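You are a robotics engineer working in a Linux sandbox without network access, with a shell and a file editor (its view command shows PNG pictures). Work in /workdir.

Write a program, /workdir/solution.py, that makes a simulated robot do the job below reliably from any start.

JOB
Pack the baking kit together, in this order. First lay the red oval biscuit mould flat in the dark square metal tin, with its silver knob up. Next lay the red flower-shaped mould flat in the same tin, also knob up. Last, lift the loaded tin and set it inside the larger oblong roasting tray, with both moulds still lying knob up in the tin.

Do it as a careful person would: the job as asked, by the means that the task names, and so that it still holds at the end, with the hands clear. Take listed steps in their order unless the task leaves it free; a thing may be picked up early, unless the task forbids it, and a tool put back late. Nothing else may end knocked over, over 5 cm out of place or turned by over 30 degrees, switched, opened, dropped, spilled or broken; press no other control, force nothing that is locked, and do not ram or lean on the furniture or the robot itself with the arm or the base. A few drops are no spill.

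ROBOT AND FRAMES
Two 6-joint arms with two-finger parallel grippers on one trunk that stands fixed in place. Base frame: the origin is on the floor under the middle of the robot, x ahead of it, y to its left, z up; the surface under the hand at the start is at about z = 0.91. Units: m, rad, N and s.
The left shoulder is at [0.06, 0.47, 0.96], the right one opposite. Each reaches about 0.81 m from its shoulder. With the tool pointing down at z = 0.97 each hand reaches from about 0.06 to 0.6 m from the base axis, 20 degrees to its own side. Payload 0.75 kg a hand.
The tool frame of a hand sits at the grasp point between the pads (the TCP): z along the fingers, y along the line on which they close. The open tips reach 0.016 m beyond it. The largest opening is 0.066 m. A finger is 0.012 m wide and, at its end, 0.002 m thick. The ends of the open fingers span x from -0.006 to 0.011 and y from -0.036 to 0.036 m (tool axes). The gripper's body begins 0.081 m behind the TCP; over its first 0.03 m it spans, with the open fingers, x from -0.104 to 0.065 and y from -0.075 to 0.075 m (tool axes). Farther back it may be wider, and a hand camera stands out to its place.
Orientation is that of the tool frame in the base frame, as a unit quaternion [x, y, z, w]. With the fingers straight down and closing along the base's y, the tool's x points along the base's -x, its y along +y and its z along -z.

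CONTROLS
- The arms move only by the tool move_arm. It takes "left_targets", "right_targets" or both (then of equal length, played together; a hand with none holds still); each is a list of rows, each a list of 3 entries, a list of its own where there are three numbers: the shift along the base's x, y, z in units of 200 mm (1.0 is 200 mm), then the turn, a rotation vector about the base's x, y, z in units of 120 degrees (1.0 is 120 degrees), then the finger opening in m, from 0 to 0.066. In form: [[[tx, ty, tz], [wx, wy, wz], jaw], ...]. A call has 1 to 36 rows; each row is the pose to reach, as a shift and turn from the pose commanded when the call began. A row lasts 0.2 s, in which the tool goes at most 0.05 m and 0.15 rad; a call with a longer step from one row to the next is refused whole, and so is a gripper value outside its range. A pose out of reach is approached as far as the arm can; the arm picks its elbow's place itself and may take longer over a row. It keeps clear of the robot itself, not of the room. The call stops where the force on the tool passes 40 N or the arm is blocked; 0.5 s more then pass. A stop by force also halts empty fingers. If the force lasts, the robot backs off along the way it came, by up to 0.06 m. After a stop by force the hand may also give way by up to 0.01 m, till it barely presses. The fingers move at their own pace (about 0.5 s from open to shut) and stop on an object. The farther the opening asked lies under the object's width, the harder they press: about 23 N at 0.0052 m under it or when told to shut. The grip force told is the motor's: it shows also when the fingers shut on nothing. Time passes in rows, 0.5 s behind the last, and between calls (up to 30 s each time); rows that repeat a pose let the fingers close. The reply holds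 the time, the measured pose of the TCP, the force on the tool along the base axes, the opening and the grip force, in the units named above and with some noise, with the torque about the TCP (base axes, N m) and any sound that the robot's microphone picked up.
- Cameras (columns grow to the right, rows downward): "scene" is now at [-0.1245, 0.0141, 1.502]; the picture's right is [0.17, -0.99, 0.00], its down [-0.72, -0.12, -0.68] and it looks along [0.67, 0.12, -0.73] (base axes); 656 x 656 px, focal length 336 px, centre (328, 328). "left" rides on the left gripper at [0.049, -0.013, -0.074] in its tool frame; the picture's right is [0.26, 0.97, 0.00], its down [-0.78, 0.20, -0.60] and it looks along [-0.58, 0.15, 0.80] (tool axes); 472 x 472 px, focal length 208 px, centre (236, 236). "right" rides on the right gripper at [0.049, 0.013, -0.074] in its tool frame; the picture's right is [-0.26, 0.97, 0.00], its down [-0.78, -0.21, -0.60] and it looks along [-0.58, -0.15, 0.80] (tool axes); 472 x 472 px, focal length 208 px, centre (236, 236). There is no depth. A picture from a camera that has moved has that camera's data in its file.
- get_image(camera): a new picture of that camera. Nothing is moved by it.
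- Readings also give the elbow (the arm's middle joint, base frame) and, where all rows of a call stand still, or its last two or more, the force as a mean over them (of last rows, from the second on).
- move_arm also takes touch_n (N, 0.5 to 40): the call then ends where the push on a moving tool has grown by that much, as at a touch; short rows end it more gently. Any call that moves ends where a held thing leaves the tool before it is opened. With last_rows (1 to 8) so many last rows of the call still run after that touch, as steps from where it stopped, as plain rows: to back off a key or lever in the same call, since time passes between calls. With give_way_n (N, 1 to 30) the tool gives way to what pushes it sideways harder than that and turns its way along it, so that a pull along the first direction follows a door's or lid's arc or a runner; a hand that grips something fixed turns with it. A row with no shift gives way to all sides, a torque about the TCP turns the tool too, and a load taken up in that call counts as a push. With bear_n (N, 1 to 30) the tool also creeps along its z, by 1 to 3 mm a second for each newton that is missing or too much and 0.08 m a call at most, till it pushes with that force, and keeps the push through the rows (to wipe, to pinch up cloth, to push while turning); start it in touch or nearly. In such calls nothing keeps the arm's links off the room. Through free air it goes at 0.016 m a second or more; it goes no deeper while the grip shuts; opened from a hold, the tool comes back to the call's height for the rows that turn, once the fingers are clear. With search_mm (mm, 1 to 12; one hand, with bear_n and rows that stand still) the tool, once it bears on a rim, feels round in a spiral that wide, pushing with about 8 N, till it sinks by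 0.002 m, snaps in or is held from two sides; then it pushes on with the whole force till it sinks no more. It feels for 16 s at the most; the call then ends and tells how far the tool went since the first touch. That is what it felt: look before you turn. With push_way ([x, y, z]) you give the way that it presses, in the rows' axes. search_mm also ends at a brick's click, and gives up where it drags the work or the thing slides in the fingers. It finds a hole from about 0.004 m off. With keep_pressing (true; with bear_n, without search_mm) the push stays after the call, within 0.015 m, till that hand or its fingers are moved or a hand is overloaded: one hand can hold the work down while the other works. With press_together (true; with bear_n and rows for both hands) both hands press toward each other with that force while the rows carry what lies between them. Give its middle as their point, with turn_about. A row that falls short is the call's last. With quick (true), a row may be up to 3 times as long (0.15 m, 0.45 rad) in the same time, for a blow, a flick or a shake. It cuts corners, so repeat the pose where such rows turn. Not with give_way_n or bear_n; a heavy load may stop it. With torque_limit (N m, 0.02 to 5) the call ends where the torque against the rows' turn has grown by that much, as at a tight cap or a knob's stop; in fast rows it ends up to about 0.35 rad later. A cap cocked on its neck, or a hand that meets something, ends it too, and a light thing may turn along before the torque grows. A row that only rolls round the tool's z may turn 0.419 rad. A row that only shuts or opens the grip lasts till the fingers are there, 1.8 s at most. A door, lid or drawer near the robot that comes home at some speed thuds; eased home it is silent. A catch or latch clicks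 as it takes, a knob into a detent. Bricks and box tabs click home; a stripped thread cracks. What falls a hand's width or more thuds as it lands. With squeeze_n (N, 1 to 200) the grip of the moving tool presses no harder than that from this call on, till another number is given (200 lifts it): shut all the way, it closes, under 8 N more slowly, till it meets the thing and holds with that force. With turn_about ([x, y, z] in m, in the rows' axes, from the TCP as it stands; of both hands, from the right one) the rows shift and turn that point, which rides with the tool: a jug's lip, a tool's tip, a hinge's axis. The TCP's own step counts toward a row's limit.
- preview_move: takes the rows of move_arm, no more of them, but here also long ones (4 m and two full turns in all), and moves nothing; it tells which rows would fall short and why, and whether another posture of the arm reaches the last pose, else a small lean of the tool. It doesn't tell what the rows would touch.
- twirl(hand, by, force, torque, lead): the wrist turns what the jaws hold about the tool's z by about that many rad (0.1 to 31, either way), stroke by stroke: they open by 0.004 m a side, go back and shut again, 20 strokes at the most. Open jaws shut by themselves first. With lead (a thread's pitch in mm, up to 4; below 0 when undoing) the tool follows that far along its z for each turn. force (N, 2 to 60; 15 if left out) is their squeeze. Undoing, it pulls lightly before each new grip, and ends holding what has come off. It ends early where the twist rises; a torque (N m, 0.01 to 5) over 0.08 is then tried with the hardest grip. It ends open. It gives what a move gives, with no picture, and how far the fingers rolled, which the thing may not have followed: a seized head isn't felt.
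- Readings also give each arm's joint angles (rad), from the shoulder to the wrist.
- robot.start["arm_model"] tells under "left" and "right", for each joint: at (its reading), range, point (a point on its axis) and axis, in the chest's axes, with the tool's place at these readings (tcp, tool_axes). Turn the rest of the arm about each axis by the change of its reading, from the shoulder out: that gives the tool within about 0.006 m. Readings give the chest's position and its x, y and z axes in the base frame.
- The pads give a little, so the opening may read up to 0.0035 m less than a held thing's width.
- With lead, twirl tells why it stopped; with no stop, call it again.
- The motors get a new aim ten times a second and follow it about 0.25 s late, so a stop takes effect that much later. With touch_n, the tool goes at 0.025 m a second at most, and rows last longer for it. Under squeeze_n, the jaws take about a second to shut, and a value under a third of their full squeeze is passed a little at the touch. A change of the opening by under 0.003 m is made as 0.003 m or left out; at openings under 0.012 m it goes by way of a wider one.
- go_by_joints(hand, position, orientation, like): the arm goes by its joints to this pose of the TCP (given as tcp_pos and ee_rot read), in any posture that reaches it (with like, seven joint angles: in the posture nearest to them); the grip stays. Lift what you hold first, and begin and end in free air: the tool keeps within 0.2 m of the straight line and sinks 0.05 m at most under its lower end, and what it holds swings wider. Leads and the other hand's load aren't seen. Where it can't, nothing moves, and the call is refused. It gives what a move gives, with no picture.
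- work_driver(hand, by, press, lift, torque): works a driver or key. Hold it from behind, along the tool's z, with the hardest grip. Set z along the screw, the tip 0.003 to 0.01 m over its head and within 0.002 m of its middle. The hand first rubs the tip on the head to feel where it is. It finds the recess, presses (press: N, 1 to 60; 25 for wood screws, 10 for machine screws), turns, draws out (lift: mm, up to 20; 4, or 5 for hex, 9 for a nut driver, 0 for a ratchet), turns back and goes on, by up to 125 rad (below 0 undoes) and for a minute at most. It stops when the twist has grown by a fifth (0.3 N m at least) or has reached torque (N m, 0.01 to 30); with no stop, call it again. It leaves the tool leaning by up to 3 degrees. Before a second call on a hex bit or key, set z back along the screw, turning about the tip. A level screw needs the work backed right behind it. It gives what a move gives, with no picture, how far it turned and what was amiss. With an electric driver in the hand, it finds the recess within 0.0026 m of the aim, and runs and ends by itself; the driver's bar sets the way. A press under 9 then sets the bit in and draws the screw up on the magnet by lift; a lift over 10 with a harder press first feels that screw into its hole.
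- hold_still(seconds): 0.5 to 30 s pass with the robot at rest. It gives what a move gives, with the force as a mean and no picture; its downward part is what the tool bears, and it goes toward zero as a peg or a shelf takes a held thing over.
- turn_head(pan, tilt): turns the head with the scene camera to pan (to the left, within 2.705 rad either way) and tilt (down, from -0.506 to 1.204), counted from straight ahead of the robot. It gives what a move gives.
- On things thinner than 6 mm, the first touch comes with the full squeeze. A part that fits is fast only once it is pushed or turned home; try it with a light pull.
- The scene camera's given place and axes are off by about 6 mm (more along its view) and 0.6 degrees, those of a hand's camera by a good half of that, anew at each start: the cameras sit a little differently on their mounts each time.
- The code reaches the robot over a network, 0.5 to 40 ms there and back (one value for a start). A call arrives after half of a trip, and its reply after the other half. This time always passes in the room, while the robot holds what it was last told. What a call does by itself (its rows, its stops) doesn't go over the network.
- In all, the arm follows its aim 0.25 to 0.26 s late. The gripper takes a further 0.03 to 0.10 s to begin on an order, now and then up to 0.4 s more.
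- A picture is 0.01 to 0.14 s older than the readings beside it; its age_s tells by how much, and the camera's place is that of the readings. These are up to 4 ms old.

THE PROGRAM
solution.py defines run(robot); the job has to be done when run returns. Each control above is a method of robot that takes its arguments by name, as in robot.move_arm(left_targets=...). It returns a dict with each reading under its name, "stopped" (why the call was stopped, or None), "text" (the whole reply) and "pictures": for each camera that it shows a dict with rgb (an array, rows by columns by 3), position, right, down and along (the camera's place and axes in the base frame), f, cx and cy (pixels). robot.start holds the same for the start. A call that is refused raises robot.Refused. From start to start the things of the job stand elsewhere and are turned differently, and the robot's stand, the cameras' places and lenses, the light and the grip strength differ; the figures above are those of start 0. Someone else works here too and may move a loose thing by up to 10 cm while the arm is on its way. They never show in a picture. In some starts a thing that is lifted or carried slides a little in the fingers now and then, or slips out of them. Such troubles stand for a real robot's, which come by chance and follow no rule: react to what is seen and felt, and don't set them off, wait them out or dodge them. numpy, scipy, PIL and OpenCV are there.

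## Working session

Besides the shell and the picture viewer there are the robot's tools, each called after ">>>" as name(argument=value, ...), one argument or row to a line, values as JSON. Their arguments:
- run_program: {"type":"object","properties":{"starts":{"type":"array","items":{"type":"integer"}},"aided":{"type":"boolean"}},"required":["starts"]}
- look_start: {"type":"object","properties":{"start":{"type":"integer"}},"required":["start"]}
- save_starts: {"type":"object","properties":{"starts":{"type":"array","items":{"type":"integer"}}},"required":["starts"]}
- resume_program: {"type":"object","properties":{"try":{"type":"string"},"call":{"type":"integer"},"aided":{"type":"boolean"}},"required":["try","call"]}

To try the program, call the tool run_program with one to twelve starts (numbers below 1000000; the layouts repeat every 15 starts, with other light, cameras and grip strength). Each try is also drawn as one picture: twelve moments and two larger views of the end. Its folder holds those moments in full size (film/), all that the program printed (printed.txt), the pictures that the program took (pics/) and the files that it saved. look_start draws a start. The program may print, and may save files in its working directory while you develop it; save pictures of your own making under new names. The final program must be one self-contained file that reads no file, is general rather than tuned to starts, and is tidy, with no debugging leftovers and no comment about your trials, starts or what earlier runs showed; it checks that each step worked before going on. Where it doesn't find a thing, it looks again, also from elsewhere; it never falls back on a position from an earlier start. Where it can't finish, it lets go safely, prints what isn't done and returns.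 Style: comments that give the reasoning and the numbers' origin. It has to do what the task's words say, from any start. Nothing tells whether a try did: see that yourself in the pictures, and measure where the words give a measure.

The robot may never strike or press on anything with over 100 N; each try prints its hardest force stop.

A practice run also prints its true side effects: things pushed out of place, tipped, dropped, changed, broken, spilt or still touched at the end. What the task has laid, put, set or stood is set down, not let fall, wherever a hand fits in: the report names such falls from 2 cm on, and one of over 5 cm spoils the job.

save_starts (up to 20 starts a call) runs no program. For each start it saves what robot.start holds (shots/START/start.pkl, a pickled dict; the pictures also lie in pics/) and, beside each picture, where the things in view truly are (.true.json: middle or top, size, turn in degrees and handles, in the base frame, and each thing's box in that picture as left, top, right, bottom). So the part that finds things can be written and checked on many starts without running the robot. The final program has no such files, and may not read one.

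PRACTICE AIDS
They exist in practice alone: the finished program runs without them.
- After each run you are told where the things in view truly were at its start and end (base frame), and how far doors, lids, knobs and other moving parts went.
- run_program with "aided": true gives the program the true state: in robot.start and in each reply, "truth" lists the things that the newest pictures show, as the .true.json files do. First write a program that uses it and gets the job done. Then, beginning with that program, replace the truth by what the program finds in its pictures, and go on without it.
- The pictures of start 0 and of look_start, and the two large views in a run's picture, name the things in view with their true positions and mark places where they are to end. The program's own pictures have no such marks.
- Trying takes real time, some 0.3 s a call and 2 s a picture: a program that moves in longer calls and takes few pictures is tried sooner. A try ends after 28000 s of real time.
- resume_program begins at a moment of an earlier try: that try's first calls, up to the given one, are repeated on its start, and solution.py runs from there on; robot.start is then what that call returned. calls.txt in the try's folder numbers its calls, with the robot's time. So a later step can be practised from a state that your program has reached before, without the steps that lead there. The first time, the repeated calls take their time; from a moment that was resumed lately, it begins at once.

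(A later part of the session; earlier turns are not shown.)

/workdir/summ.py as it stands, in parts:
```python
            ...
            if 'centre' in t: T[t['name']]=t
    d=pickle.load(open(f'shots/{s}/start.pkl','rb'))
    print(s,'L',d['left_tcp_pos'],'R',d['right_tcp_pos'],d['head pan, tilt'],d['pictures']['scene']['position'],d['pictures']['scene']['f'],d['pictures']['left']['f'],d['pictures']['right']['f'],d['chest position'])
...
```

View /tmp/a.png

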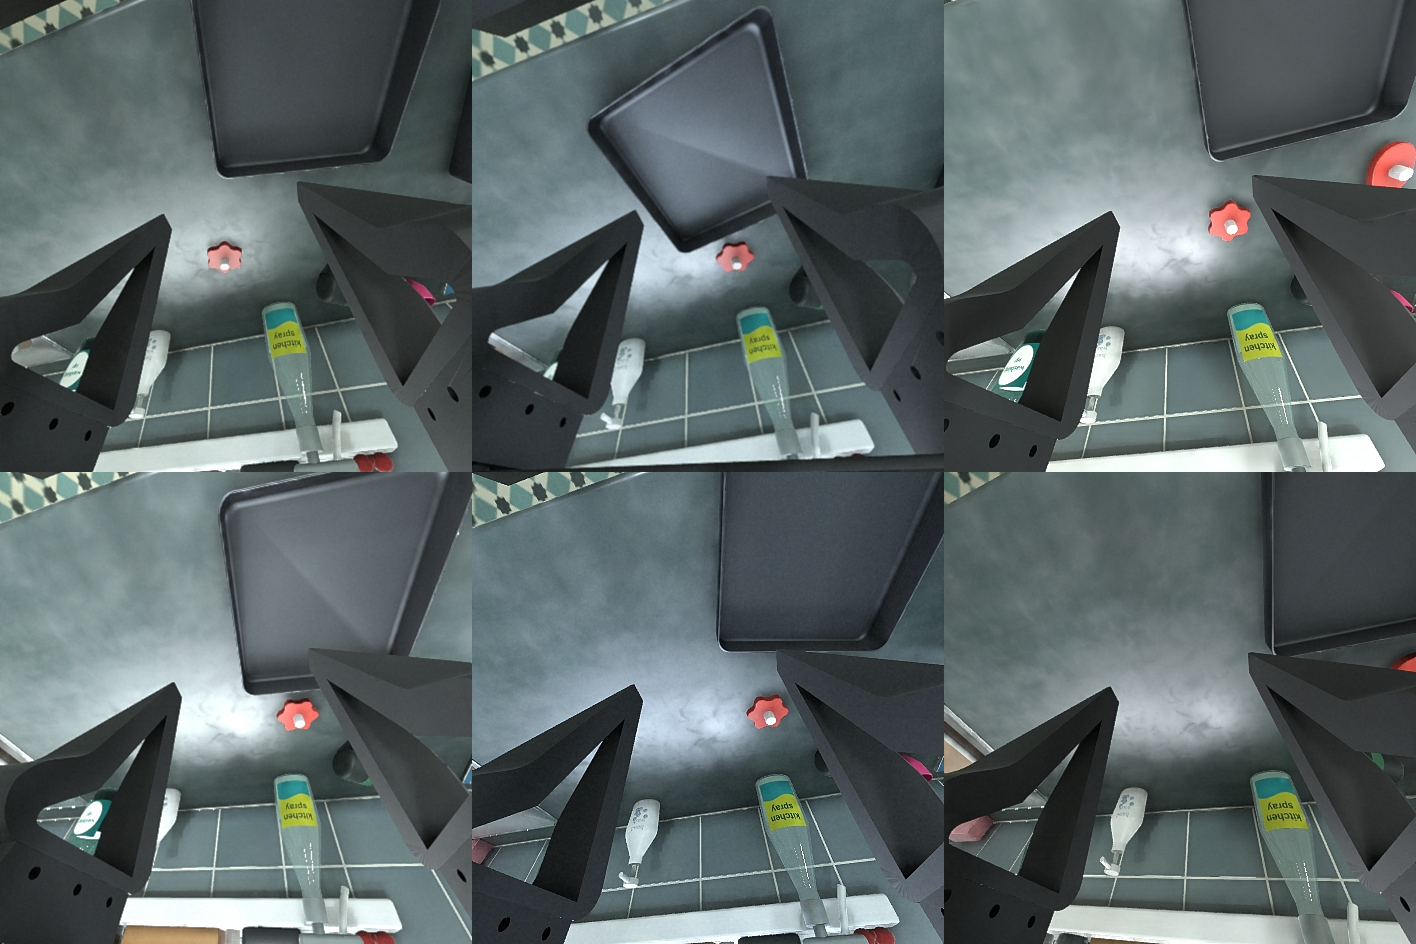

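View /tmp/b.png

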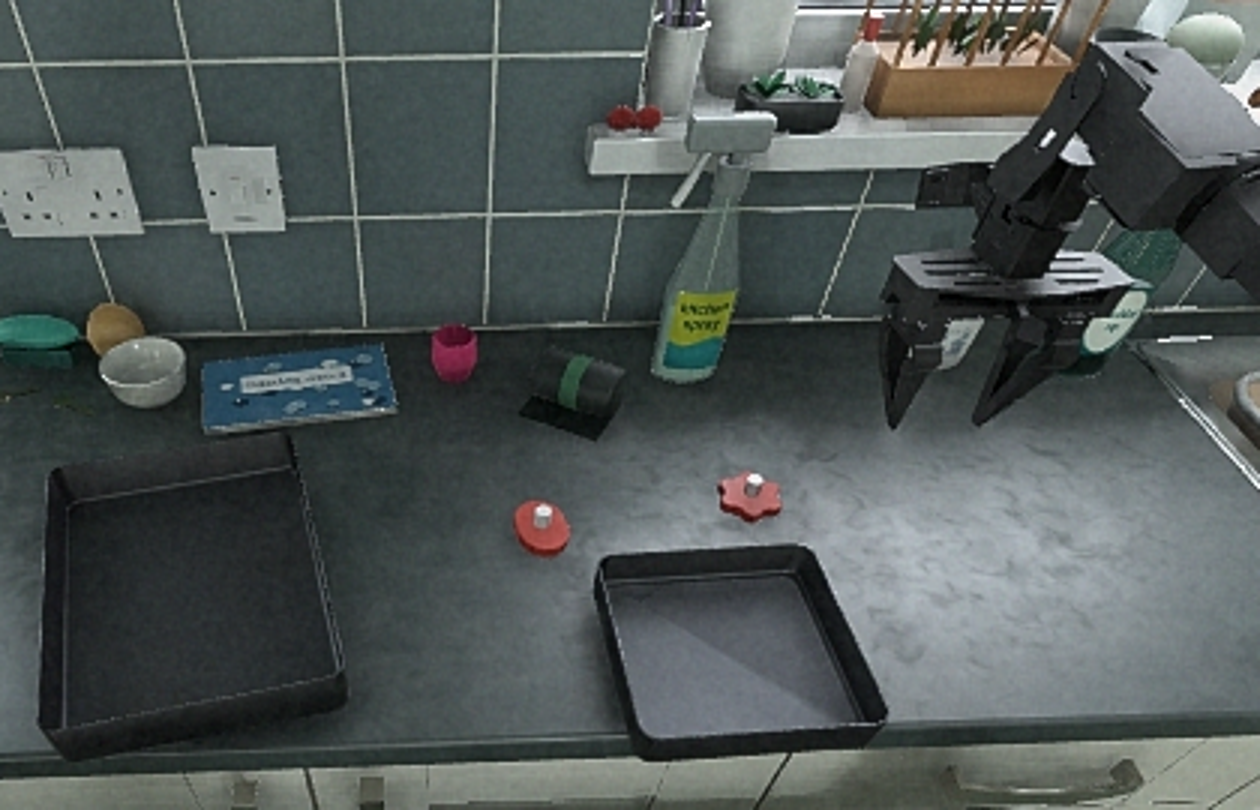

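```bash
mkdir -p /workdir/dev; cd /workdir; cat > dev/probe_lib.py <<'E'
import numpy as np, pickle, time
from scipy.spatial.transform import Rotation as Rot
np.set_printoptions(precision=4, suppress=True, linewidth=200)
DOWN=np.diag([-1.,1,-1])
def Rz(a): return Rot.from_rotvec([0,0,a]).as_matrix()
def Ry(a): return Rot.from_rotvec([0,a,0]).as_matrix()
def tool(heading,lean=0.): return Rz(heading)@Ry(-lean)@DOWN
class P:
    def __init__(s,robot):
        s.r=robot; s.last=robot.start; s.log=[]; s.jaw={'left':.066,'right':.066}
        s.cmd={h:(np.array(s.last[h+'_tcp_pos']),DOWN.copy()) for h in s.jaw}
        s.T={}; s.note(robot.start,'start')
    def note(s,rep,tag):
        for t in rep.get('truth') or []:
            if isinstance(t,dict) and 'centre' in t: s.T[t['name']]=t
        if 'left_tcp_pos' in rep: s.last=rep
        s.log.append((tag,dict(rep)))
        return rep
    def pose(s,h): return np.array(s.last[h+'_tcp_pos']),Rot.from_quat(s.last[h+'_ee_rot']).as_matrix()
    def go(s,h,p,R=None,jaw=None,step=.03,hold=0,tag='',**kw):
        p0,R0=s.cmd[h]; p=np.array(p,float); R=R0 if R is None else R
        if jaw is not None: s.jaw[h]=jaw
        d=p-p0; w=Rot.from_matrix(R@R0.T).as_rotvec()
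        n=max(1,int(np.ceil(max(np.linalg.norm(d)/step,np.linalg.norm(w)/.12))))
        rows=[[list(d*k/n/.2),list(w*k/n/np.radians(120)),s.jaw[h]] for k in list(range(1,n+1))+[n]*hold]
        rep=s.note(s.r.move_arm(**{h+'_targets':rows},**kw),tag)
        s.cmd[h]=(p,R); s.show(h,tag); return rep
    def show(s,h,tag):
        p,R=s.cmd[h]; q,Q=s.pose(h); rep=s.last
        print(tag,'t',rep['time_s'],'cmd',p,'err mm',np.round((q-p)*1e3,1),'deg',np.round(np.degrees(Rot.from_matrix(Q@R.T).as_rotvec()),1),'F',rep[h+'_contact_force'],'M',rep[h+'_moment'],'gap',rep[h+'_finger_gap'],rep[h+'_grasp_force'],rep['stopped'],list(rep.get('pictures',{})))
    def pic(s,c,tag=''):
        return s.note(s.r.get_image(camera=c),'pic '+c+' '+tag)
    def save(s): pickle.dump(s.log,open('log.pkl','wb'))
E
cat dev/probe_lib.py > solution.py; cat >> solution.py <<'E'
def run(robot):
    print(type(robot.start.get('truth')), str(robot.start.get('truth'))[:300])
    s=P(robot)
    try:
        rep=s.go('left',[.2,.6,1.12],tool(.5),tag='parkL'); print(rep['text'], rep.keys())
        s.go('right',[.2,-.65,1.12],tool(-.5),tag='parkR')
        rep=s.pic('scene'); print(rep['text'],rep.keys())
        print(robot.preview_move(right_targets=[[[2,3,-.8],[0,0,0],.066]]))
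        c=np.array([0.372,-0.155]); yaw=np.radians(8)
        for p,R in [([.33,-.2,1.12],tool(.3)),([.33,-.2,1.08],tool(.8)),([.4,-.15,1.1],tool(.6,.4)),([.53,-.24,1.0],tool(.45,.4)),([.555,-.227,.965],tool(.45,.4)),([.54,-.04,1.0],tool(.73,.7)),([.57,-.015,.97],tool(.73,.7))]:
            s.go('right',p,R,tag='look'); s.pic('right'); s.pic('scene')
        g=c+.0985*np.array([np.sin(yaw),-np.cos(yaw)])
        R=tool(yaw,.3)
        s.go('right',[*g,1.05],R,jaw=.04,tag='above')
        s.go('right',[*g,.985],R,tag='above'); s.pic('right')
        s.go('right',[*g,.94],R,step=.01,tag='down'); s.pic('right'); s.pic('scene')
        s.go('right',[*g,.94],R,jaw=0,hold=4,tag='shut'); s.pic('right')
        s.go('right',[*g,.97],R,step=.006,tag='lift'); s.pic('scene'); print(s.T.get('brownie tray'))
        s.go('right',[*g,1.03],R,step=.006,hold=3,tag='lift'); s.pic('right'); s.pic('scene'); print(s.T.get('brownie tray'))
        s.note(robot.hold_still(seconds=10),'hold'); s.show('right','hold'); s.pic('scene'); print(s.T.get('brownie tray'))
        s.go('right',[*g,.94],R,step=.006,tag='lower'); s.pic('scene'); print(s.T.get('brownie tray'))
        s.go('right',[*g,.94],R,jaw=.03,hold=3,tag='open')
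        s.go('right',[*g,1.05],R,tag='up')
    finally:
        s.save()
E
```

```text
(no output)
```

>>> run_program(
  starts=[0],
  aided=true,
)

```text
start 0: the program ran to its end; ended at 50 s after 44 calls; force stops 0; side effects: none; picture: runs/002_start0/film.png
truly, at the start (base frame, m): oval biscuit mould middle [0.58, -0.007, 0.925], turned 123.0 degrees; brownie tray top [0.372, -0.155, 0.914], turned -82.0 degrees; flower biscuit mould middle [0.561, -0.224, 0.925], turned 77.0 degrees; brownie tray middle [0.372, -0.155, 0.93], turned -82.0 degrees; roasting tray top [0.38, 0.277, 0.914], turned 39.0 degrees; roasting tray middle [0.38, 0.277, 0.935], turned 39.0 degrees; bin liner roll middle [0.676, -0.129, 0.938], turned -122.0 degrees; spray trigger middle [0.74, -0.23, 1.123], turned to -0.0 degrees (shut 0.0, open 22.0)
truly, at the end (base frame, m): oval biscuit mould middle [0.58, -0.007, 0.925], turned 123.0 degrees; brownie tray top [0.369, -0.159, 0.914], turned -80.0 degrees; flower biscuit mould middle [0.508, -0.304, 0.925], turned 75.0 degrees; brownie tray middle [0.369, -0.159, 0.93], turned -80.0 degrees; roasting tray top [0.38, 0.277, 0.914], turned 39.0 degrees; bin liner roll middle [0.676, -0.129, 0.938], turned -122.0 degrees; kitchen spray bottle middle [0.74, -0.263, 1.044], turned -90.0 degrees; spray trigger middle [0.74, -0.23, 1.123], turned to -0.0 degrees (shut 0.0, open 22.0); window top drawer middle [0.452, -0.539, 0.768], slid to 0.0 (shut 0.0, open 0.42); roasting tray middle [0.38, 0.277, 0.935], turned 39.0 degrees
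truly, parts that move: spray trigger turns from 0 (shut) to 22 (open) degrees: -0 at the start, -0 to -0 on the way, -0 at the end; window top drawer slides from 0 (shut) to 420 (open) mm: 0 at the start, 0 to 0 on the way, 0 at the end; soap plunger slides from 0 (shut) to 14 (open) mm: -0 at the start, -0 to -0 on the way, -0 at the end; extractor wall switch turns from -9 (shut) to 9 (open) degrees: -9 at the start, -9 to -9 on the way, -9 at the end
555 -0.227  0.965] err mm [-4.3 -3.5 -2.5] deg [-0.1  1.4  0.1] F [-13.8, -6.3, -2.7] M [-0.26, 0.39, -0.02] gap 0.0661 0.2 None []
look t 19.3 cmd [ 0.54 -0.04  1.  ] err mm [-2.3 -4.9 -5.2] deg [-0.6  1.4 -0. ] F [-14.1, -13.7, -3.3] M [-0.26, 0.39, -0.01] gap 0.0661 0.2 None []
look t 20.2 cmd [ 0.57  -0.015  0.97 ] err mm [-0.9 -1.6 -5.2] deg [-0.4  0.9  0.2] F [-19.8, -16.2, -5.0] M [0.12, -0.26, -0.04] gap 0.0661 0.2 None []
above t 23.0 cmd [ 0.3857 -0.2525  1.05  ] err mm [ 2.2  5.6 -6.2] deg [-0.7  1.   0.6] F [11.4, 8.5, 2.7] M [0.24, -0.26, 0.09] gap 0.04 0.0 None []
above t 24.1 cmd [ 0.3857 -0.2525  0.985 ] err mm [-3.2  0.6  5.2] deg [0.1 0.3 0.5] F [0.7, 1.2, 6.0] M [-0.17, 0.31, -0.08] gap 0.04 0.1 None []
down t 25.6 cmd [ 0.3857 -0.2525  0.94  ] err mm [-2.7 -0.4  4.8] deg [0.2 0.2 0.5] F [0.9, 1.9, 6.5] M [-0.17, 0.34, -0.04] gap 0.04 0.1 None []
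shut t 27.4 cmd [ 0.3857 -0.2525  0.94  ] err mm [-1.8 -0.7  4.2] deg [ 0.3  0.  -0.3] F [1.5, 2.4, 9.2] M [-0.13, 0.54, -0.21] gap 0.0027 23.5 None []
lift t 29.1 cmd [ 0.3857 -0.2525  0.97  ] err mm [ -3.2  -3.  -13.6] deg [-1.5  1.8  0.1] F [0.5, 0.9, -11.8] M [0.03, -0.4, 0.05] gap 0.0027 22.6 None []
{'name': 'brownie tray', 'centre': [0.37, -0.16, 0.936], 'size': [0.2, 0.2, 0.04], 'yaw': -81.0, 'tilt': 3, 'foot_top_z': [0.91, 0.963]}
lift t 32.4 cmd [ 0.3857 -0.2525  1.03  ] err mm [ -2.6  -2.5 -14.3] deg [-1.6  2.1  0.4] F [1.1, 1.3, -11.6] M [-0.11, -0.39, 0.02] gap 0.0036 23.1 None []
{'name': 'brownie tray', 'centre': [0.372, -0.161, 0.986], 'size': [0.2, 0.2, 0.04], 'yaw': -82.0, 'tilt': 9, 'foot_top_z': [0.95, 1.022]}
hold t 43.0 cmd [ 0.3857 -0.2525  1.03  ] err mm [ -1.9  -1.8 -10.6] deg [-1.4  1.5  0.3] F [3.7, 3.7, -7.4] M [-0.15, -0.25, -0.01] gap 0.0038 23.0 None []
{'name': 'brownie tray', 'centre': [0.373, -0.16, 0.99], 'size': [0.2, 0.2, 0.04], 'yaw': -82.0, 'tilt': 9, 'foot_top_z': [0.954, 1.025]}
lower t 46.7 cmd [ 0.3857 -0.2525  0.94  ] err mm [-2.8 -1.9  5.9] deg [0.1 0.1 0.3] F [0.1, 0.4, 7.4] M [-0.05, 0.43, -0.02] gap 0.0027 22.7 None []
{'name': 'brownie tray', 'centre': [0.369, -0.159, 0.931], 'size': [0.2, 0.2, 0.04], 'yaw': -80.0, 'tilt': 0, 'foot_top_z': [0.91, 0.952]}
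open t 49.1 cmd [ 0.3857 -0.2525  0.94  ] err mm [-2.8 -1.9  5.8] deg [0.1 0.1 0.3] F [0.6, 0.6, 0.0] M [-0.01, 0.0, 0.02] gap 0.0297 0.0 None []
up t 50.4 cmd [ 0.3857 -0.2525  1.05  ] err mm [ -0.8  -0.6 -11.3] deg [-0.9  1.6  0.2] F [0.6, 1.0, -7.5] M [0.14, -0.27, 0.01] gap 0.0297 0.1 None []
```

```bash
cd /workdir/runs/002_start0; ls . pics film | head -90 | tr '\n' ' '; head -c 6000 printed.txt
```

```text
.: calls.txt film film.png log.pkl pics printed.txt solution.py  film: 00_0s.png 01_8s.png 02_12s.png 03_14s.png 04_16s.png 05_19s.png 06_20s.png 07_26s.png 08_29s.png 09_43s.png 10_43s.png 11_50s.png  pics: 000_left.json 000_left.png 000_right.json 000_right.png 000_scene.json 000_scene.png 004_scene.json 004_scene.png 007_right.json 007_right.png 008_scene.json 008_scene.png 010_right.json 010_right.png 011_scene.json 011_scene.png 013_right.json 013_right.png 014_scene.json 014_scene.png 016_right.json 016_right.png 017_scene.json 017_scene.png 019_right.json 019_right.png 020_scene.json 020_scene.png 022_right.json 022_right.png 023_scene.json 023_scene.png 025_right.json 025_right.png 026_scene.json 026_scene.png 029_right.json 029_right.png 032_right.json 032_right.png 033_scene.json 033_scene.png 035_right.json 035_right.png 037_scene.json 037_scene.png 039_right.json 039_right.png 040_scene.json 040_scene.png 043_scene.json 043_scene.png 045_scene.json 045_scene.png <class 'list'> [{'name': 'oval biscuit mould', 'centre': [0.58, -0.007, 0.925], 'size': [0.07, 0.05, 0.03], 'yaw': 123.0, 'tilt': 0, 'foot_top_z': [0.91, 0.94]}, {'name': 'brownie tray', 'top': [0.372, -0.155, 0.914], 'size': [0.194, 0.194], 'yaw': -82.0}, {'name': 'flower biscuit mould', 'centre': [0.561, -0.224,
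parkL t 4.2 cmd [0.2  0.6  1.12] err mm [-2.6 -3.4  6.3] deg [-0.8 -0.1 -0.4] F [-5.2, -5.5, -6.6] M [-0.13, 0.34, 0.05] gap 0.0661 0.1 None []
time_s: 4.2
left_tcp_pos: [0.1974, 0.5966, 1.1263]
left_ee_rot: [-0.244, 0.97, -0.007, -0.001]
left_contact_force: [-5.2, -5.5, -6.6]
left_moment: [-0.13, 0.34, 0.05]
left_finger_gap: 0.0661
left_grasp_force: 0.1
left_joint angles: [-0.756, -0.534, 0.0, 1.843, 0.012, 1.841, -0.26]
left_elbow: [-0.0141, 0.3999, 1.2491]
right_tcp_pos: [0.3014, -0.187, 1.1115]
right_ee_rot: [-0.001, 1.0, -0.004, -0.003]
right_contact_force: [-0.3, -2.6, -1.3]
right_moment: [0.1, 0.01, 0.04]
right_finger_gap: 0.0661
right_grasp_force: 0.1
right_joint angles: [0.866, 0.066, 0.0, 1.318, -0.002, 1.77, 0.864]
right_elbow: [0.111, -0.4098, 1.2549]
left joints allow a turn about the tool's z of: [2.793, -3.316]
chest position: [-0.0, -0.0, 0.96]
chest axes: [[1.0, 0.0, 0.0], [0.0, 1.0, 0.0], [0.0, 0.0, 1.0]]
head pan, tilt: [0.169, 0.82] dict_keys(['stopped', 'text', 'time_s', 'left_tcp_pos', 'left_ee_rot', 'left_contact_force', 'left_moment', 'left_finger_gap', 'left_grasp_force', 'left_joint angles', 'left_elbow', 'right_tcp_pos', 'right_ee_rot', 'right_contact_force', 'right_moment', 'right_finger_gap', 'right_grasp_force', 'right_joint angles', 'right_elbow', "left joints allow a turn about the tool's z of", 'chest position', 'chest axes', 'head pan, tilt', 'truth', 'pictures'])
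parkR t 7.9 cmd [ 0.2  -0.65  1.12] err mm [1.1 3.2 2.2] deg [1.  0.3 0.2] F [-4.5, 6.6, -6.5] M [0.33, 0.29, -0.04] gap 0.0661 0.0 None []
taken dict_keys(['stopped', 'text', 'taken', 'truth', 'pictures'])
{'stopped': None, 'text': 'right hand would fall short: row 1 (row 1: the arm is stretched; short by 0.135 m and 0.0 rad; no clear posture reaches the last pose from here)', 'right hand would fall short': 'row 1 (row 1: the arm is stretched; short by 0.135 m and 0.0 rad; no clear posture reaches the last pose from here)', 'truth': [{'name': 'oval biscuit mould', 'centre': [0.58, -0.007, 0.925], 'size': [0.07, 0.05, 0.03], 'yaw': 123.0, 'tilt': 0, 'foot_top_z': [0.91, 0.94]}, {'name': 'brownie tray', 'top': [0.372, -0.155, 0.914], 'size': [0.194, 0.194], 'yaw': -82.0}, {'name': 'flower biscuit mould', 'centre': [0.561, -0.224, 0.925], 'size': [0.068, 0.059, 0.03], 'yaw': 77.0, 'tilt': 0, 'foot_top_z': [0.91, 0.94]}, {'name': 'brownie tray', 'centre': [0.372, -0.155, 0.93], 'size': [0.2, 0.2, 0.04], 'yaw': -82.0, 'tilt': 0, 'foot_top_z': [0.91, 0.95]}, {'name': 'roasting tray', 'top': [0.38, 0.277, 0.914], 'size': [0.314, 0.234], 'yaw': 39.0}, {'name': 'roasting tray', 'centre': [0.38, 0.277, 0.935], 'size': [0.32, 0.24, 0.05], 'yaw': 39.0, 'tilt': 0, 'foot_top_z': [0.91, 0.96]}, {'name': 'window top drawer', 'centre': [0.452, -0.539, 0.768], 'handles': [[0.23, -0.539, 0.791]], 'moves': 'slides', 'axis': [-1.0, 0.0, 0.0], 'now': 0.0, 'shut_open': [0.0, 0.42]}], 'pictures': {}}
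look t 11.6 cmd [ 0.33 -0.2   1.12] err mm [-0.7 -3.3  0.8] deg [-0.2  0.3 -0.4] F [-9.6, -10.3, -9.7] M [0.19, -0.29, -0.05] gap 0.0661 0.1 None []
look t 13.2 cmd [ 0.33 -0.2   1.08] err mm [ 1.2  0.2 -1.4] deg [-0.7  1.2 -0.6] F [8.1, 7.5, 6.5] M [-0.37, 0.23, -0.01] gap 0.0661 0.2 None []
look t 14.5 cmd [ 0.4  -0.15  1.1 ] err mm [-2.7 -4.9 -0.5] deg [-0.8  1.3  0.2] F [-9.6, -9.6, -6.4] M [-0.16, 0.33, 0.02] gap 0.0661 0.0 None []
look t 16.4 cmd [ 0.53 -0.24  1.  ] err mm [-6.  -2.1  0.4] deg [-0.   1.1  0.3] F [-14.2, -5.5, -4.7] M [-0.15, 0.11, 0.02] gap 0.0661 0.1 None []
look t 17.4 cmd [ 0.555 -0.227  0.965] err mm [-4.3 -3.5 -2.5] deg [-0.1  1.4  0.1] F [-13.8, -6.3, -2.7] M [-0.26, 0.39, -0.02] gap 0.0661 0.2 None []
look t 19.3 cmd [ 0.54 -0.04  1.  ] err mm [-2.3 -4.9 -5.2] deg [-0.6  1.4 -0. ] F [-14.1, -13.7, -3.3] M [-0.26, 0.39, -0.01] gap 0.0661 0.2 None []
look t 20.2 cmd [ 0.57  -0.015  0.97 ] err mm [-0.9 -1.6 -5.2] deg [-0.4  0.9  0.2] F [-19.8, -16.2, -5.0] M [0.12, -0.26, -0.04] gap 0.0661 0.2 None []
above t 23.0 cmd [ 0.3857 -0.2525  1.05  ] err mm [ 2.2  5.6 -6.2] deg [-0.7  1.   0.6] F [11.4, 8.5, 2.7] M [0.24, -0.26, 0.09] gap 0.04 0.0 None []
above t 24.1 cmd [ 0.3857 -0.2525  0.985 ] err mm [-3.2  0.6  5.2] deg [0.1 0.3 0.5] F [0.7, 1.2, 6.0] M [-0.17, 0.31, -0.08] gap 0.04 0.1 None []
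down t 25.6 cmd [ 0.3857 -0.2525  0.94  ] err mm [-2.7 -0.4  4.8] deg [0.2 0.2 0.5] F [0.9, 1.9, 6.5] M [-0.17, 0.34, -0.04] gap 0.04 0.1 None []
shut t 27.4 cmd [ 0.3857 -0.2525  0.94  ] err mm [-1.8 -0.7  4.2] deg [ 0.3  0.  -0.3] F [1.5, 2.4, 9.2] M [-0.13, 0.54, -0.21] gap 0.0027 23.5 None []
lift t 29.1 cmd [ 0.3857 -0.2525  0.97  ] err mm [ -3.2  -3.  -13.6] deg [-1.5  1.8  0.1] F [0.5, 0.9, -11.8] M [0.03, -0.4, 0.05] gap 0.0027 22.6 None []
{'name': 'brownie tray', 'centre': [0.37, -0.16, 0.936], 'size': [0.2, 0.2, 0.04], 'yaw': -81.0, 'tilt': 3, 'foot_top_z': [0.91, 0.963]}
lift t 32.4 cmd [ 0.3857 -0.2525  1.03  ] err mm [ -2.6  -2.5 -14.3] deg [-1.6  2.1  0.4] F [1.1, 1.3, -11.6] M [-0.11, -0.39, 0.02] gap 0.0036 23.1 None []
{'name': 'brownie tray', 'centre': [0.372, -0.161, 0.986], 'size': [0.2, 0.2, 0.04], 'yaw': -82.0, 'tilt': 9, 'foot_top_z': [0.95, 1.022]}
hold t 43.0 cmd [ 0.3857 -0.2525  1.03  ] err mm [ -1.9  -1.8 -10.6] deg [-1.4  1.5  0.3] F [3.7, 3.7, -7.4] M [-0.15, -0.25, -0.01] gap 0.0038 23.0 None []
{'name': 'brownie tray', 'centre': [0.373, -0.16, 0.99], 'size': [0.2, 0.2, 0.04], 'yaw': -82.0, 'tilt': 9, 'foot_top_z': [0.954, 1.025]}
lower t 46.7 cmd [ 0.3857 -0.2525  0.94  ] err mm [-2.8 -1.9  5.9] deg [0.1 0.1 0.3] F [0.1, 0.4, 7.4] M [-0.05, 0.43, -0.02] gap 0.0027 22.7 None []
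{'name': 'brownie tray', 'centre': [0.369, -0.159, 0.931], 'size': [0.2, 0.2, 0.04], 'ya
```

View /workdir/runs/002_start0/film.png

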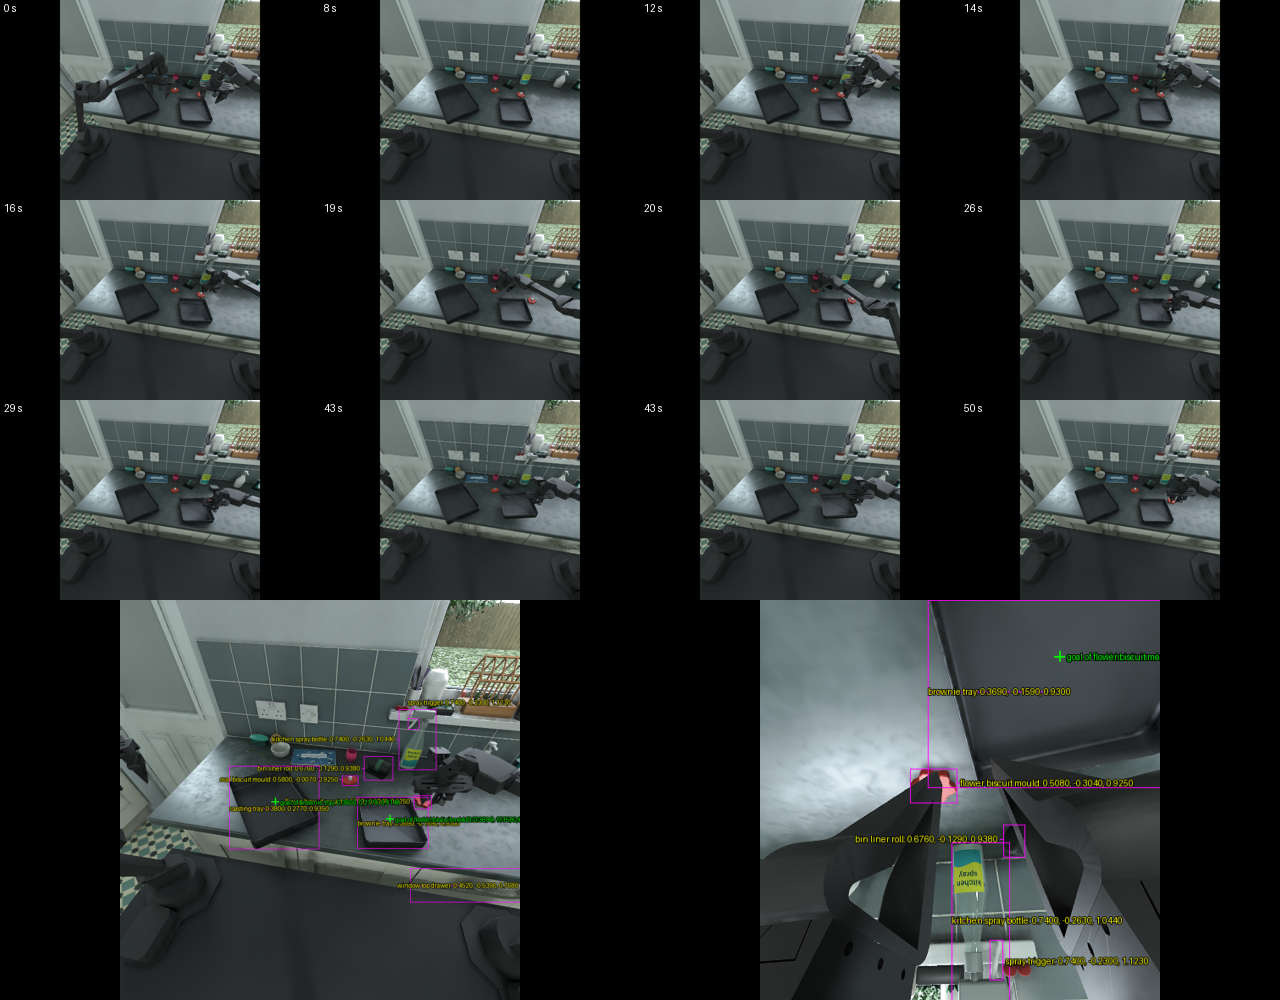

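```bash
cd /workdir; cat > dev/viz.py <<'E'
import numpy as np, cv2, pickle
def proj(c,P):
    d=np.asarray(P,float)-c['position']; z=d@c['along']
    return np.stack([c['cx']+c['f']*(d@c['right'])/z,c['cy']+c['f']*(d@c['down'])/z],-1),z
def rect(t,z,inset=0):
    a,b=t['size'][0]/2-inset,t['size'][1]/2-inset; y=np.radians(t['yaw'])
    cs=np.array([[a,b],[-a,b],[-a,-b],[a,-b],[a,b]])
    P=np.concatenate([np.linspace(cs[i],cs[i+1],30) for i in range(4)])
    P=P@np.array([[np.cos(y),np.sin(y)],[-np.sin(y),np.cos(y)]])+t['centre'][:2]
    return np.c_[P,np.full(len(P),z)]
def dots(im,c,P,col,s=1,r=1):
    uv,z=proj(c,P)
    for (u,v),zz in zip(uv,z):
        if zz>.01 and abs(u)<2000 and abs(v)<2000: cv2.circle(im,(int(u*s),int(v*s)),r,col,-1)
def sheet(ims,cols,path):
    h=max(i.shape[0] for i in ims); w=max(i.shape[1] for i in ims)
    rows=(len(ims)+cols-1)//cols
    S=np.zeros((rows*h,cols*w,3),np.uint8)
    for k,i in enumerate(ims): S[k//cols*h:k//cols*h+i.shape[0],k%cols*w:k%cols*w+i.shape[1]]=i
    cv2.imwrite(path,S[...,::-1])
E
python3 - <<'E'
import sys; sys.path.insert(0,'dev')
from viz import *
L=pickle.load(open('runs/002_start0/log.pkl','rb'))
T={};ims=[]
for tag,rep in L:
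    for t in rep.get('truth') or []:
        if 'centre' in t: T[t['name']]=t
    if 'right' in rep['pictures']:
        c=rep['pictures']['right']; im=c['rgb'].copy()
        for n,h in(('brownie tray',.95),('roasting tray',.96)):
            dots(im,c,rect(T[n],h),(255,255,0)); dots(im,c,rect(T[n],.914,.003),(0,255,255))
        for n in ('oval biscuit mould','flower biscuit mould'):
            dots(im,c,[[*T[n]['centre'][:2],.94]],(0,255,0),r=2)
        ims.append(im)
sheet(ims,4,'/tmp/a.png')
E
```

```text
(no output)
```

View /tmp/a.png

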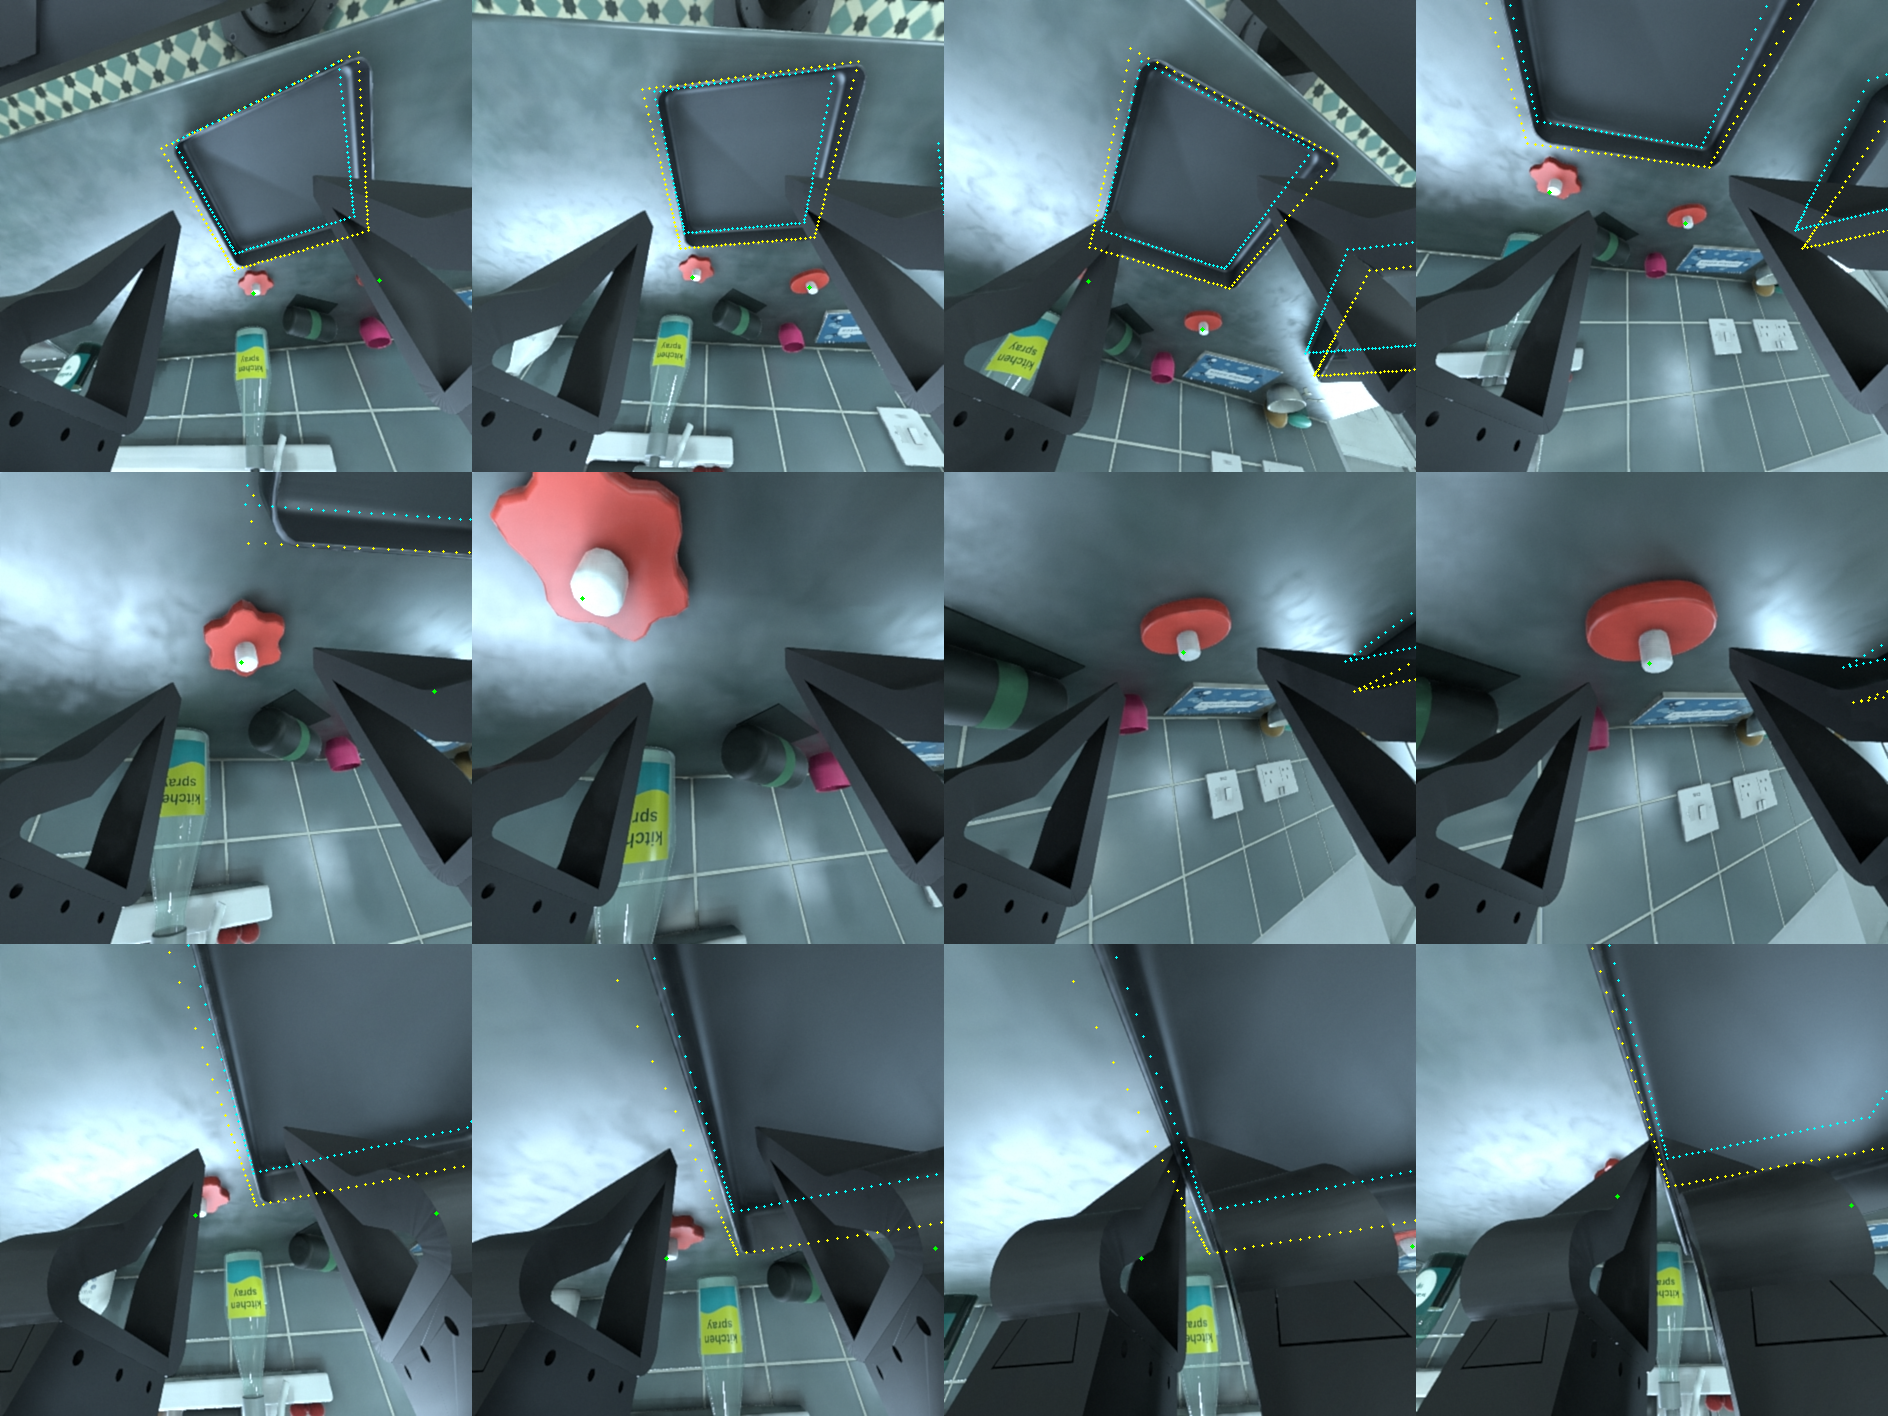

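```bash
cd /workdir; python3 - <<'E'
import sys,json; sys.path.insert(0,'dev')
from viz import *
ims=[]
for s in [1,4,6,7,10,12,8,19]:
    d=pickle.load(open(f'shots/{s}/start.pkl','rb')); c=d['pictures']['scene']
    xs=np.arange(.85,.12,-.003); ys=np.arange(.62,-.68,-.003)
    X,Y=np.meshgrid(xs,ys,indexing='ij')
    uv,_=proj(c,np.stack([X,Y,X*0+.93],-1)); uv=(uv-.5).astype(np.float32)
    im=cv2.remap(c['rgb'],uv[...,0],uv[...,1],cv2.INTER_CUBIC)
    l=np.log(cv2.GaussianBlur(im.astype(np.float32),(0,0),1)+4)
    g=l[...,1]-(l[...,0]+l[...,2])/2
    f=lambda a,lo,hi: np.repeat(np.clip((a-lo)/(hi-lo)*255,0,255).astype(np.uint8)[...,None],3,2)
    ims+= [f(l[...,1],2.8,5.2),f(g,-.1,.2)]
sheet(ims,4,'/tmp/a.png')
E
```

```text
(no output)
```

View /tmp/a.png

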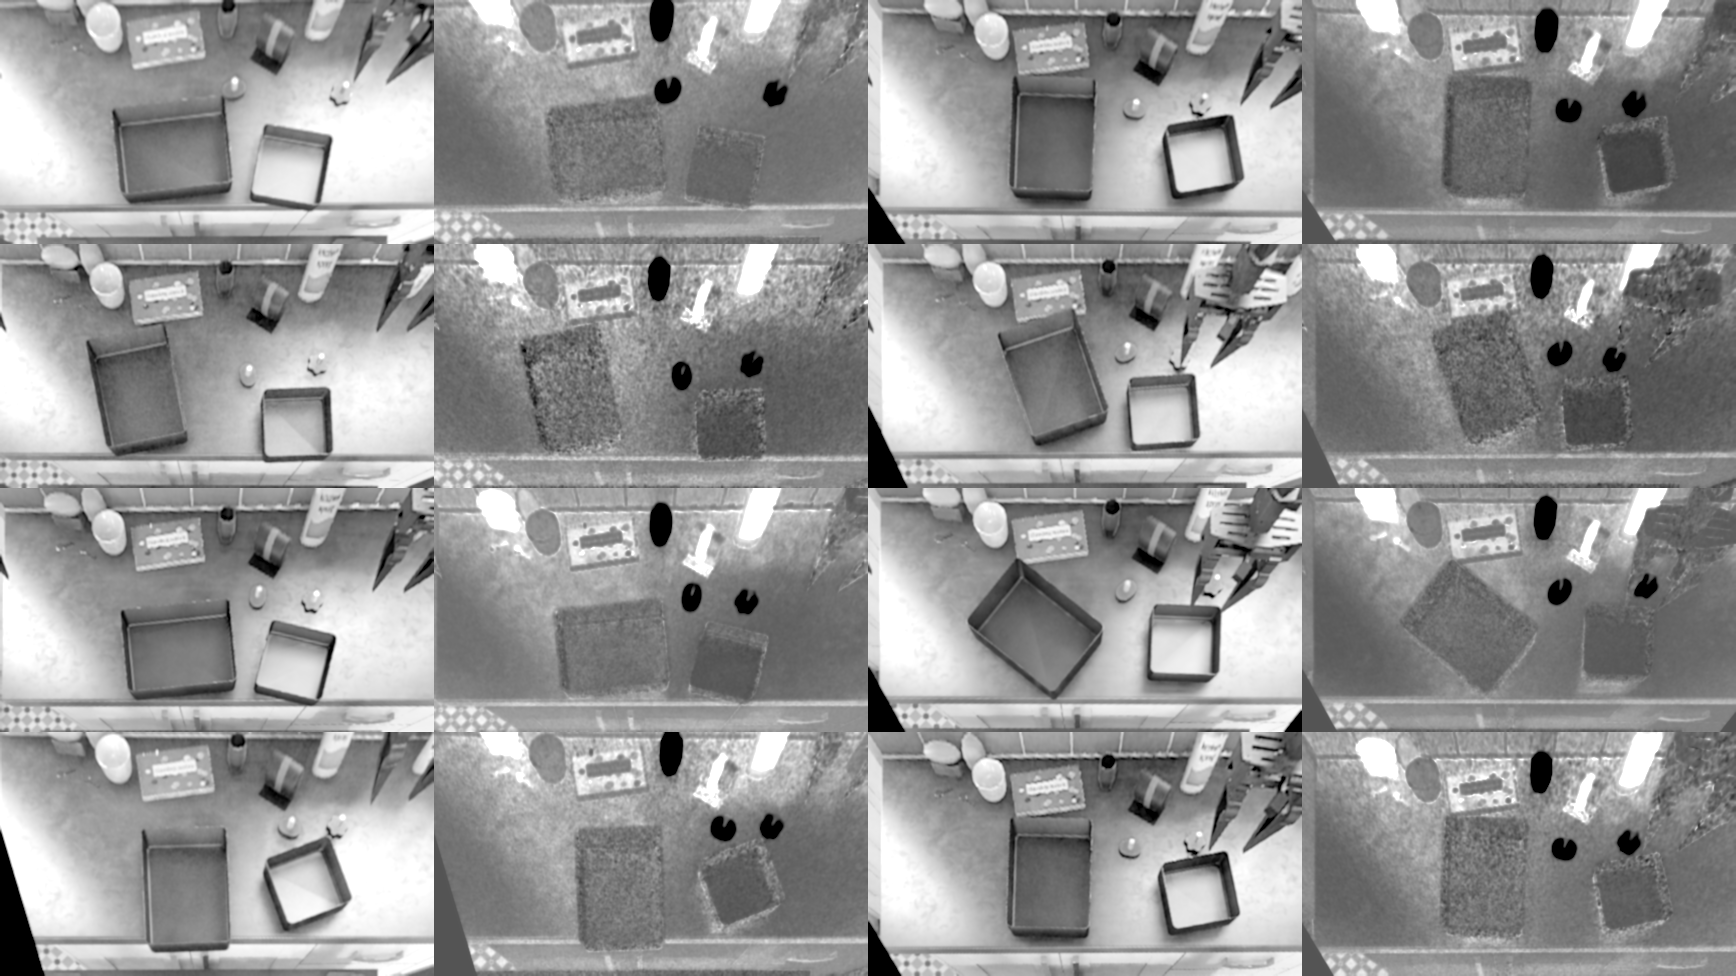

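```bash
cd /workdir; python3 - <<'E'
import sys,json; sys.path.insert(0,'dev')
from viz import *
from scipy.spatial.transform import Rotation as Rot
np.set_printoptions(precision=4,suppress=True,linewidth=200)
for s in range(0,20,4):
    d=pickle.load(open(f'shots/{s}/start.pkl','rb'))
    for h in ('left','right'):
        c=d['pictures'][h]; R=Rot.from_quat(d[h+'_ee_rot']).as_matrix(); p=np.array(d[h+'_tcp_pos'])
        print(s,h,R.T@(c['position']-p),R.T@c['right'],R.T@c['along'],c['rgb'].shape)
L=pickle.load(open('runs/002_start0/log.pkl','rb'))
ims=[rep['pictures']['right']['rgb'] for tag,rep in L if 'right' in rep['pictures']]
out=[]
for k in (1,8):
    im=cv2.resize((255*(ims[k]/255.)**.6).astype(np.uint8),None,fx=2,fy=2,interpolation=cv2.INTER_CUBIC)
    out.append(im[300:])
sheet(out,2,'/tmp/a.png')
sc=[rep['pictures']['scene']['rgb'] for tag,rep in L if 'scene' in rep['pictures']]
sheet([cv2.resize((255*(sc[k][200:440,340:640]/255.)**.6).astype(np.uint8),None,fx=2,fy=2,interpolation=cv2.INTER_CUBIC) for k in (8,9,11)],3,'/tmp/b.png')
E
```

```text
0 left [ 0.0484 -0.0132 -0.0739] [ 0.2547  0.9669 -0.0003] [-0.5774  0.1525  0.8021] (472, 472, 3)
0 right [ 0.0485  0.0129 -0.0735] [-0.2579  0.9662  0.0002] [-0.5771 -0.1542  0.802 ] (472, 472, 3)
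4 left [ 0.0488 -0.0123 -0.0743] [ 0.2574  0.9663 -0.0001] [-0.5755  0.1534  0.8033] (472, 472, 3)
4 right [ 0.0488  0.0126 -0.074 ] [-0.2556  0.9667 -0.0016] [-0.5754 -0.1509  0.8038] (472, 472, 3)
8 left [ 0.0481 -0.0129 -0.074 ] [0.255 0.967 0.002] [-0.5765  0.1503  0.8031] (472, 472, 3)
8 right [ 0.0483  0.013  -0.0735] [-0.2554  0.9668  0.0019] [-0.5748 -0.1535  0.8038] (472, 472, 3)
12 left [ 0.049  -0.0126 -0.0744] [0.2557 0.9668 0.0001] [-0.5772  0.1526  0.8023] (472, 472, 3)
12 right [ 0.0487  0.0126 -0.0737] [-0.2551  0.9669 -0.0016] [-0.577  -0.151   0.8026] (472, 472, 3)
16 left [ 0.0485 -0.0125 -0.0738] [ 0.2551  0.9669 -0.0002] [-0.577   0.1523  0.8025] (472, 472, 3)
16 right [ 0.0487  0.0132 -0.0737] [-0.2567  0.9665 -0.0011] [-0.5764 -0.1522  0.8029] (472, 472, 3)
```

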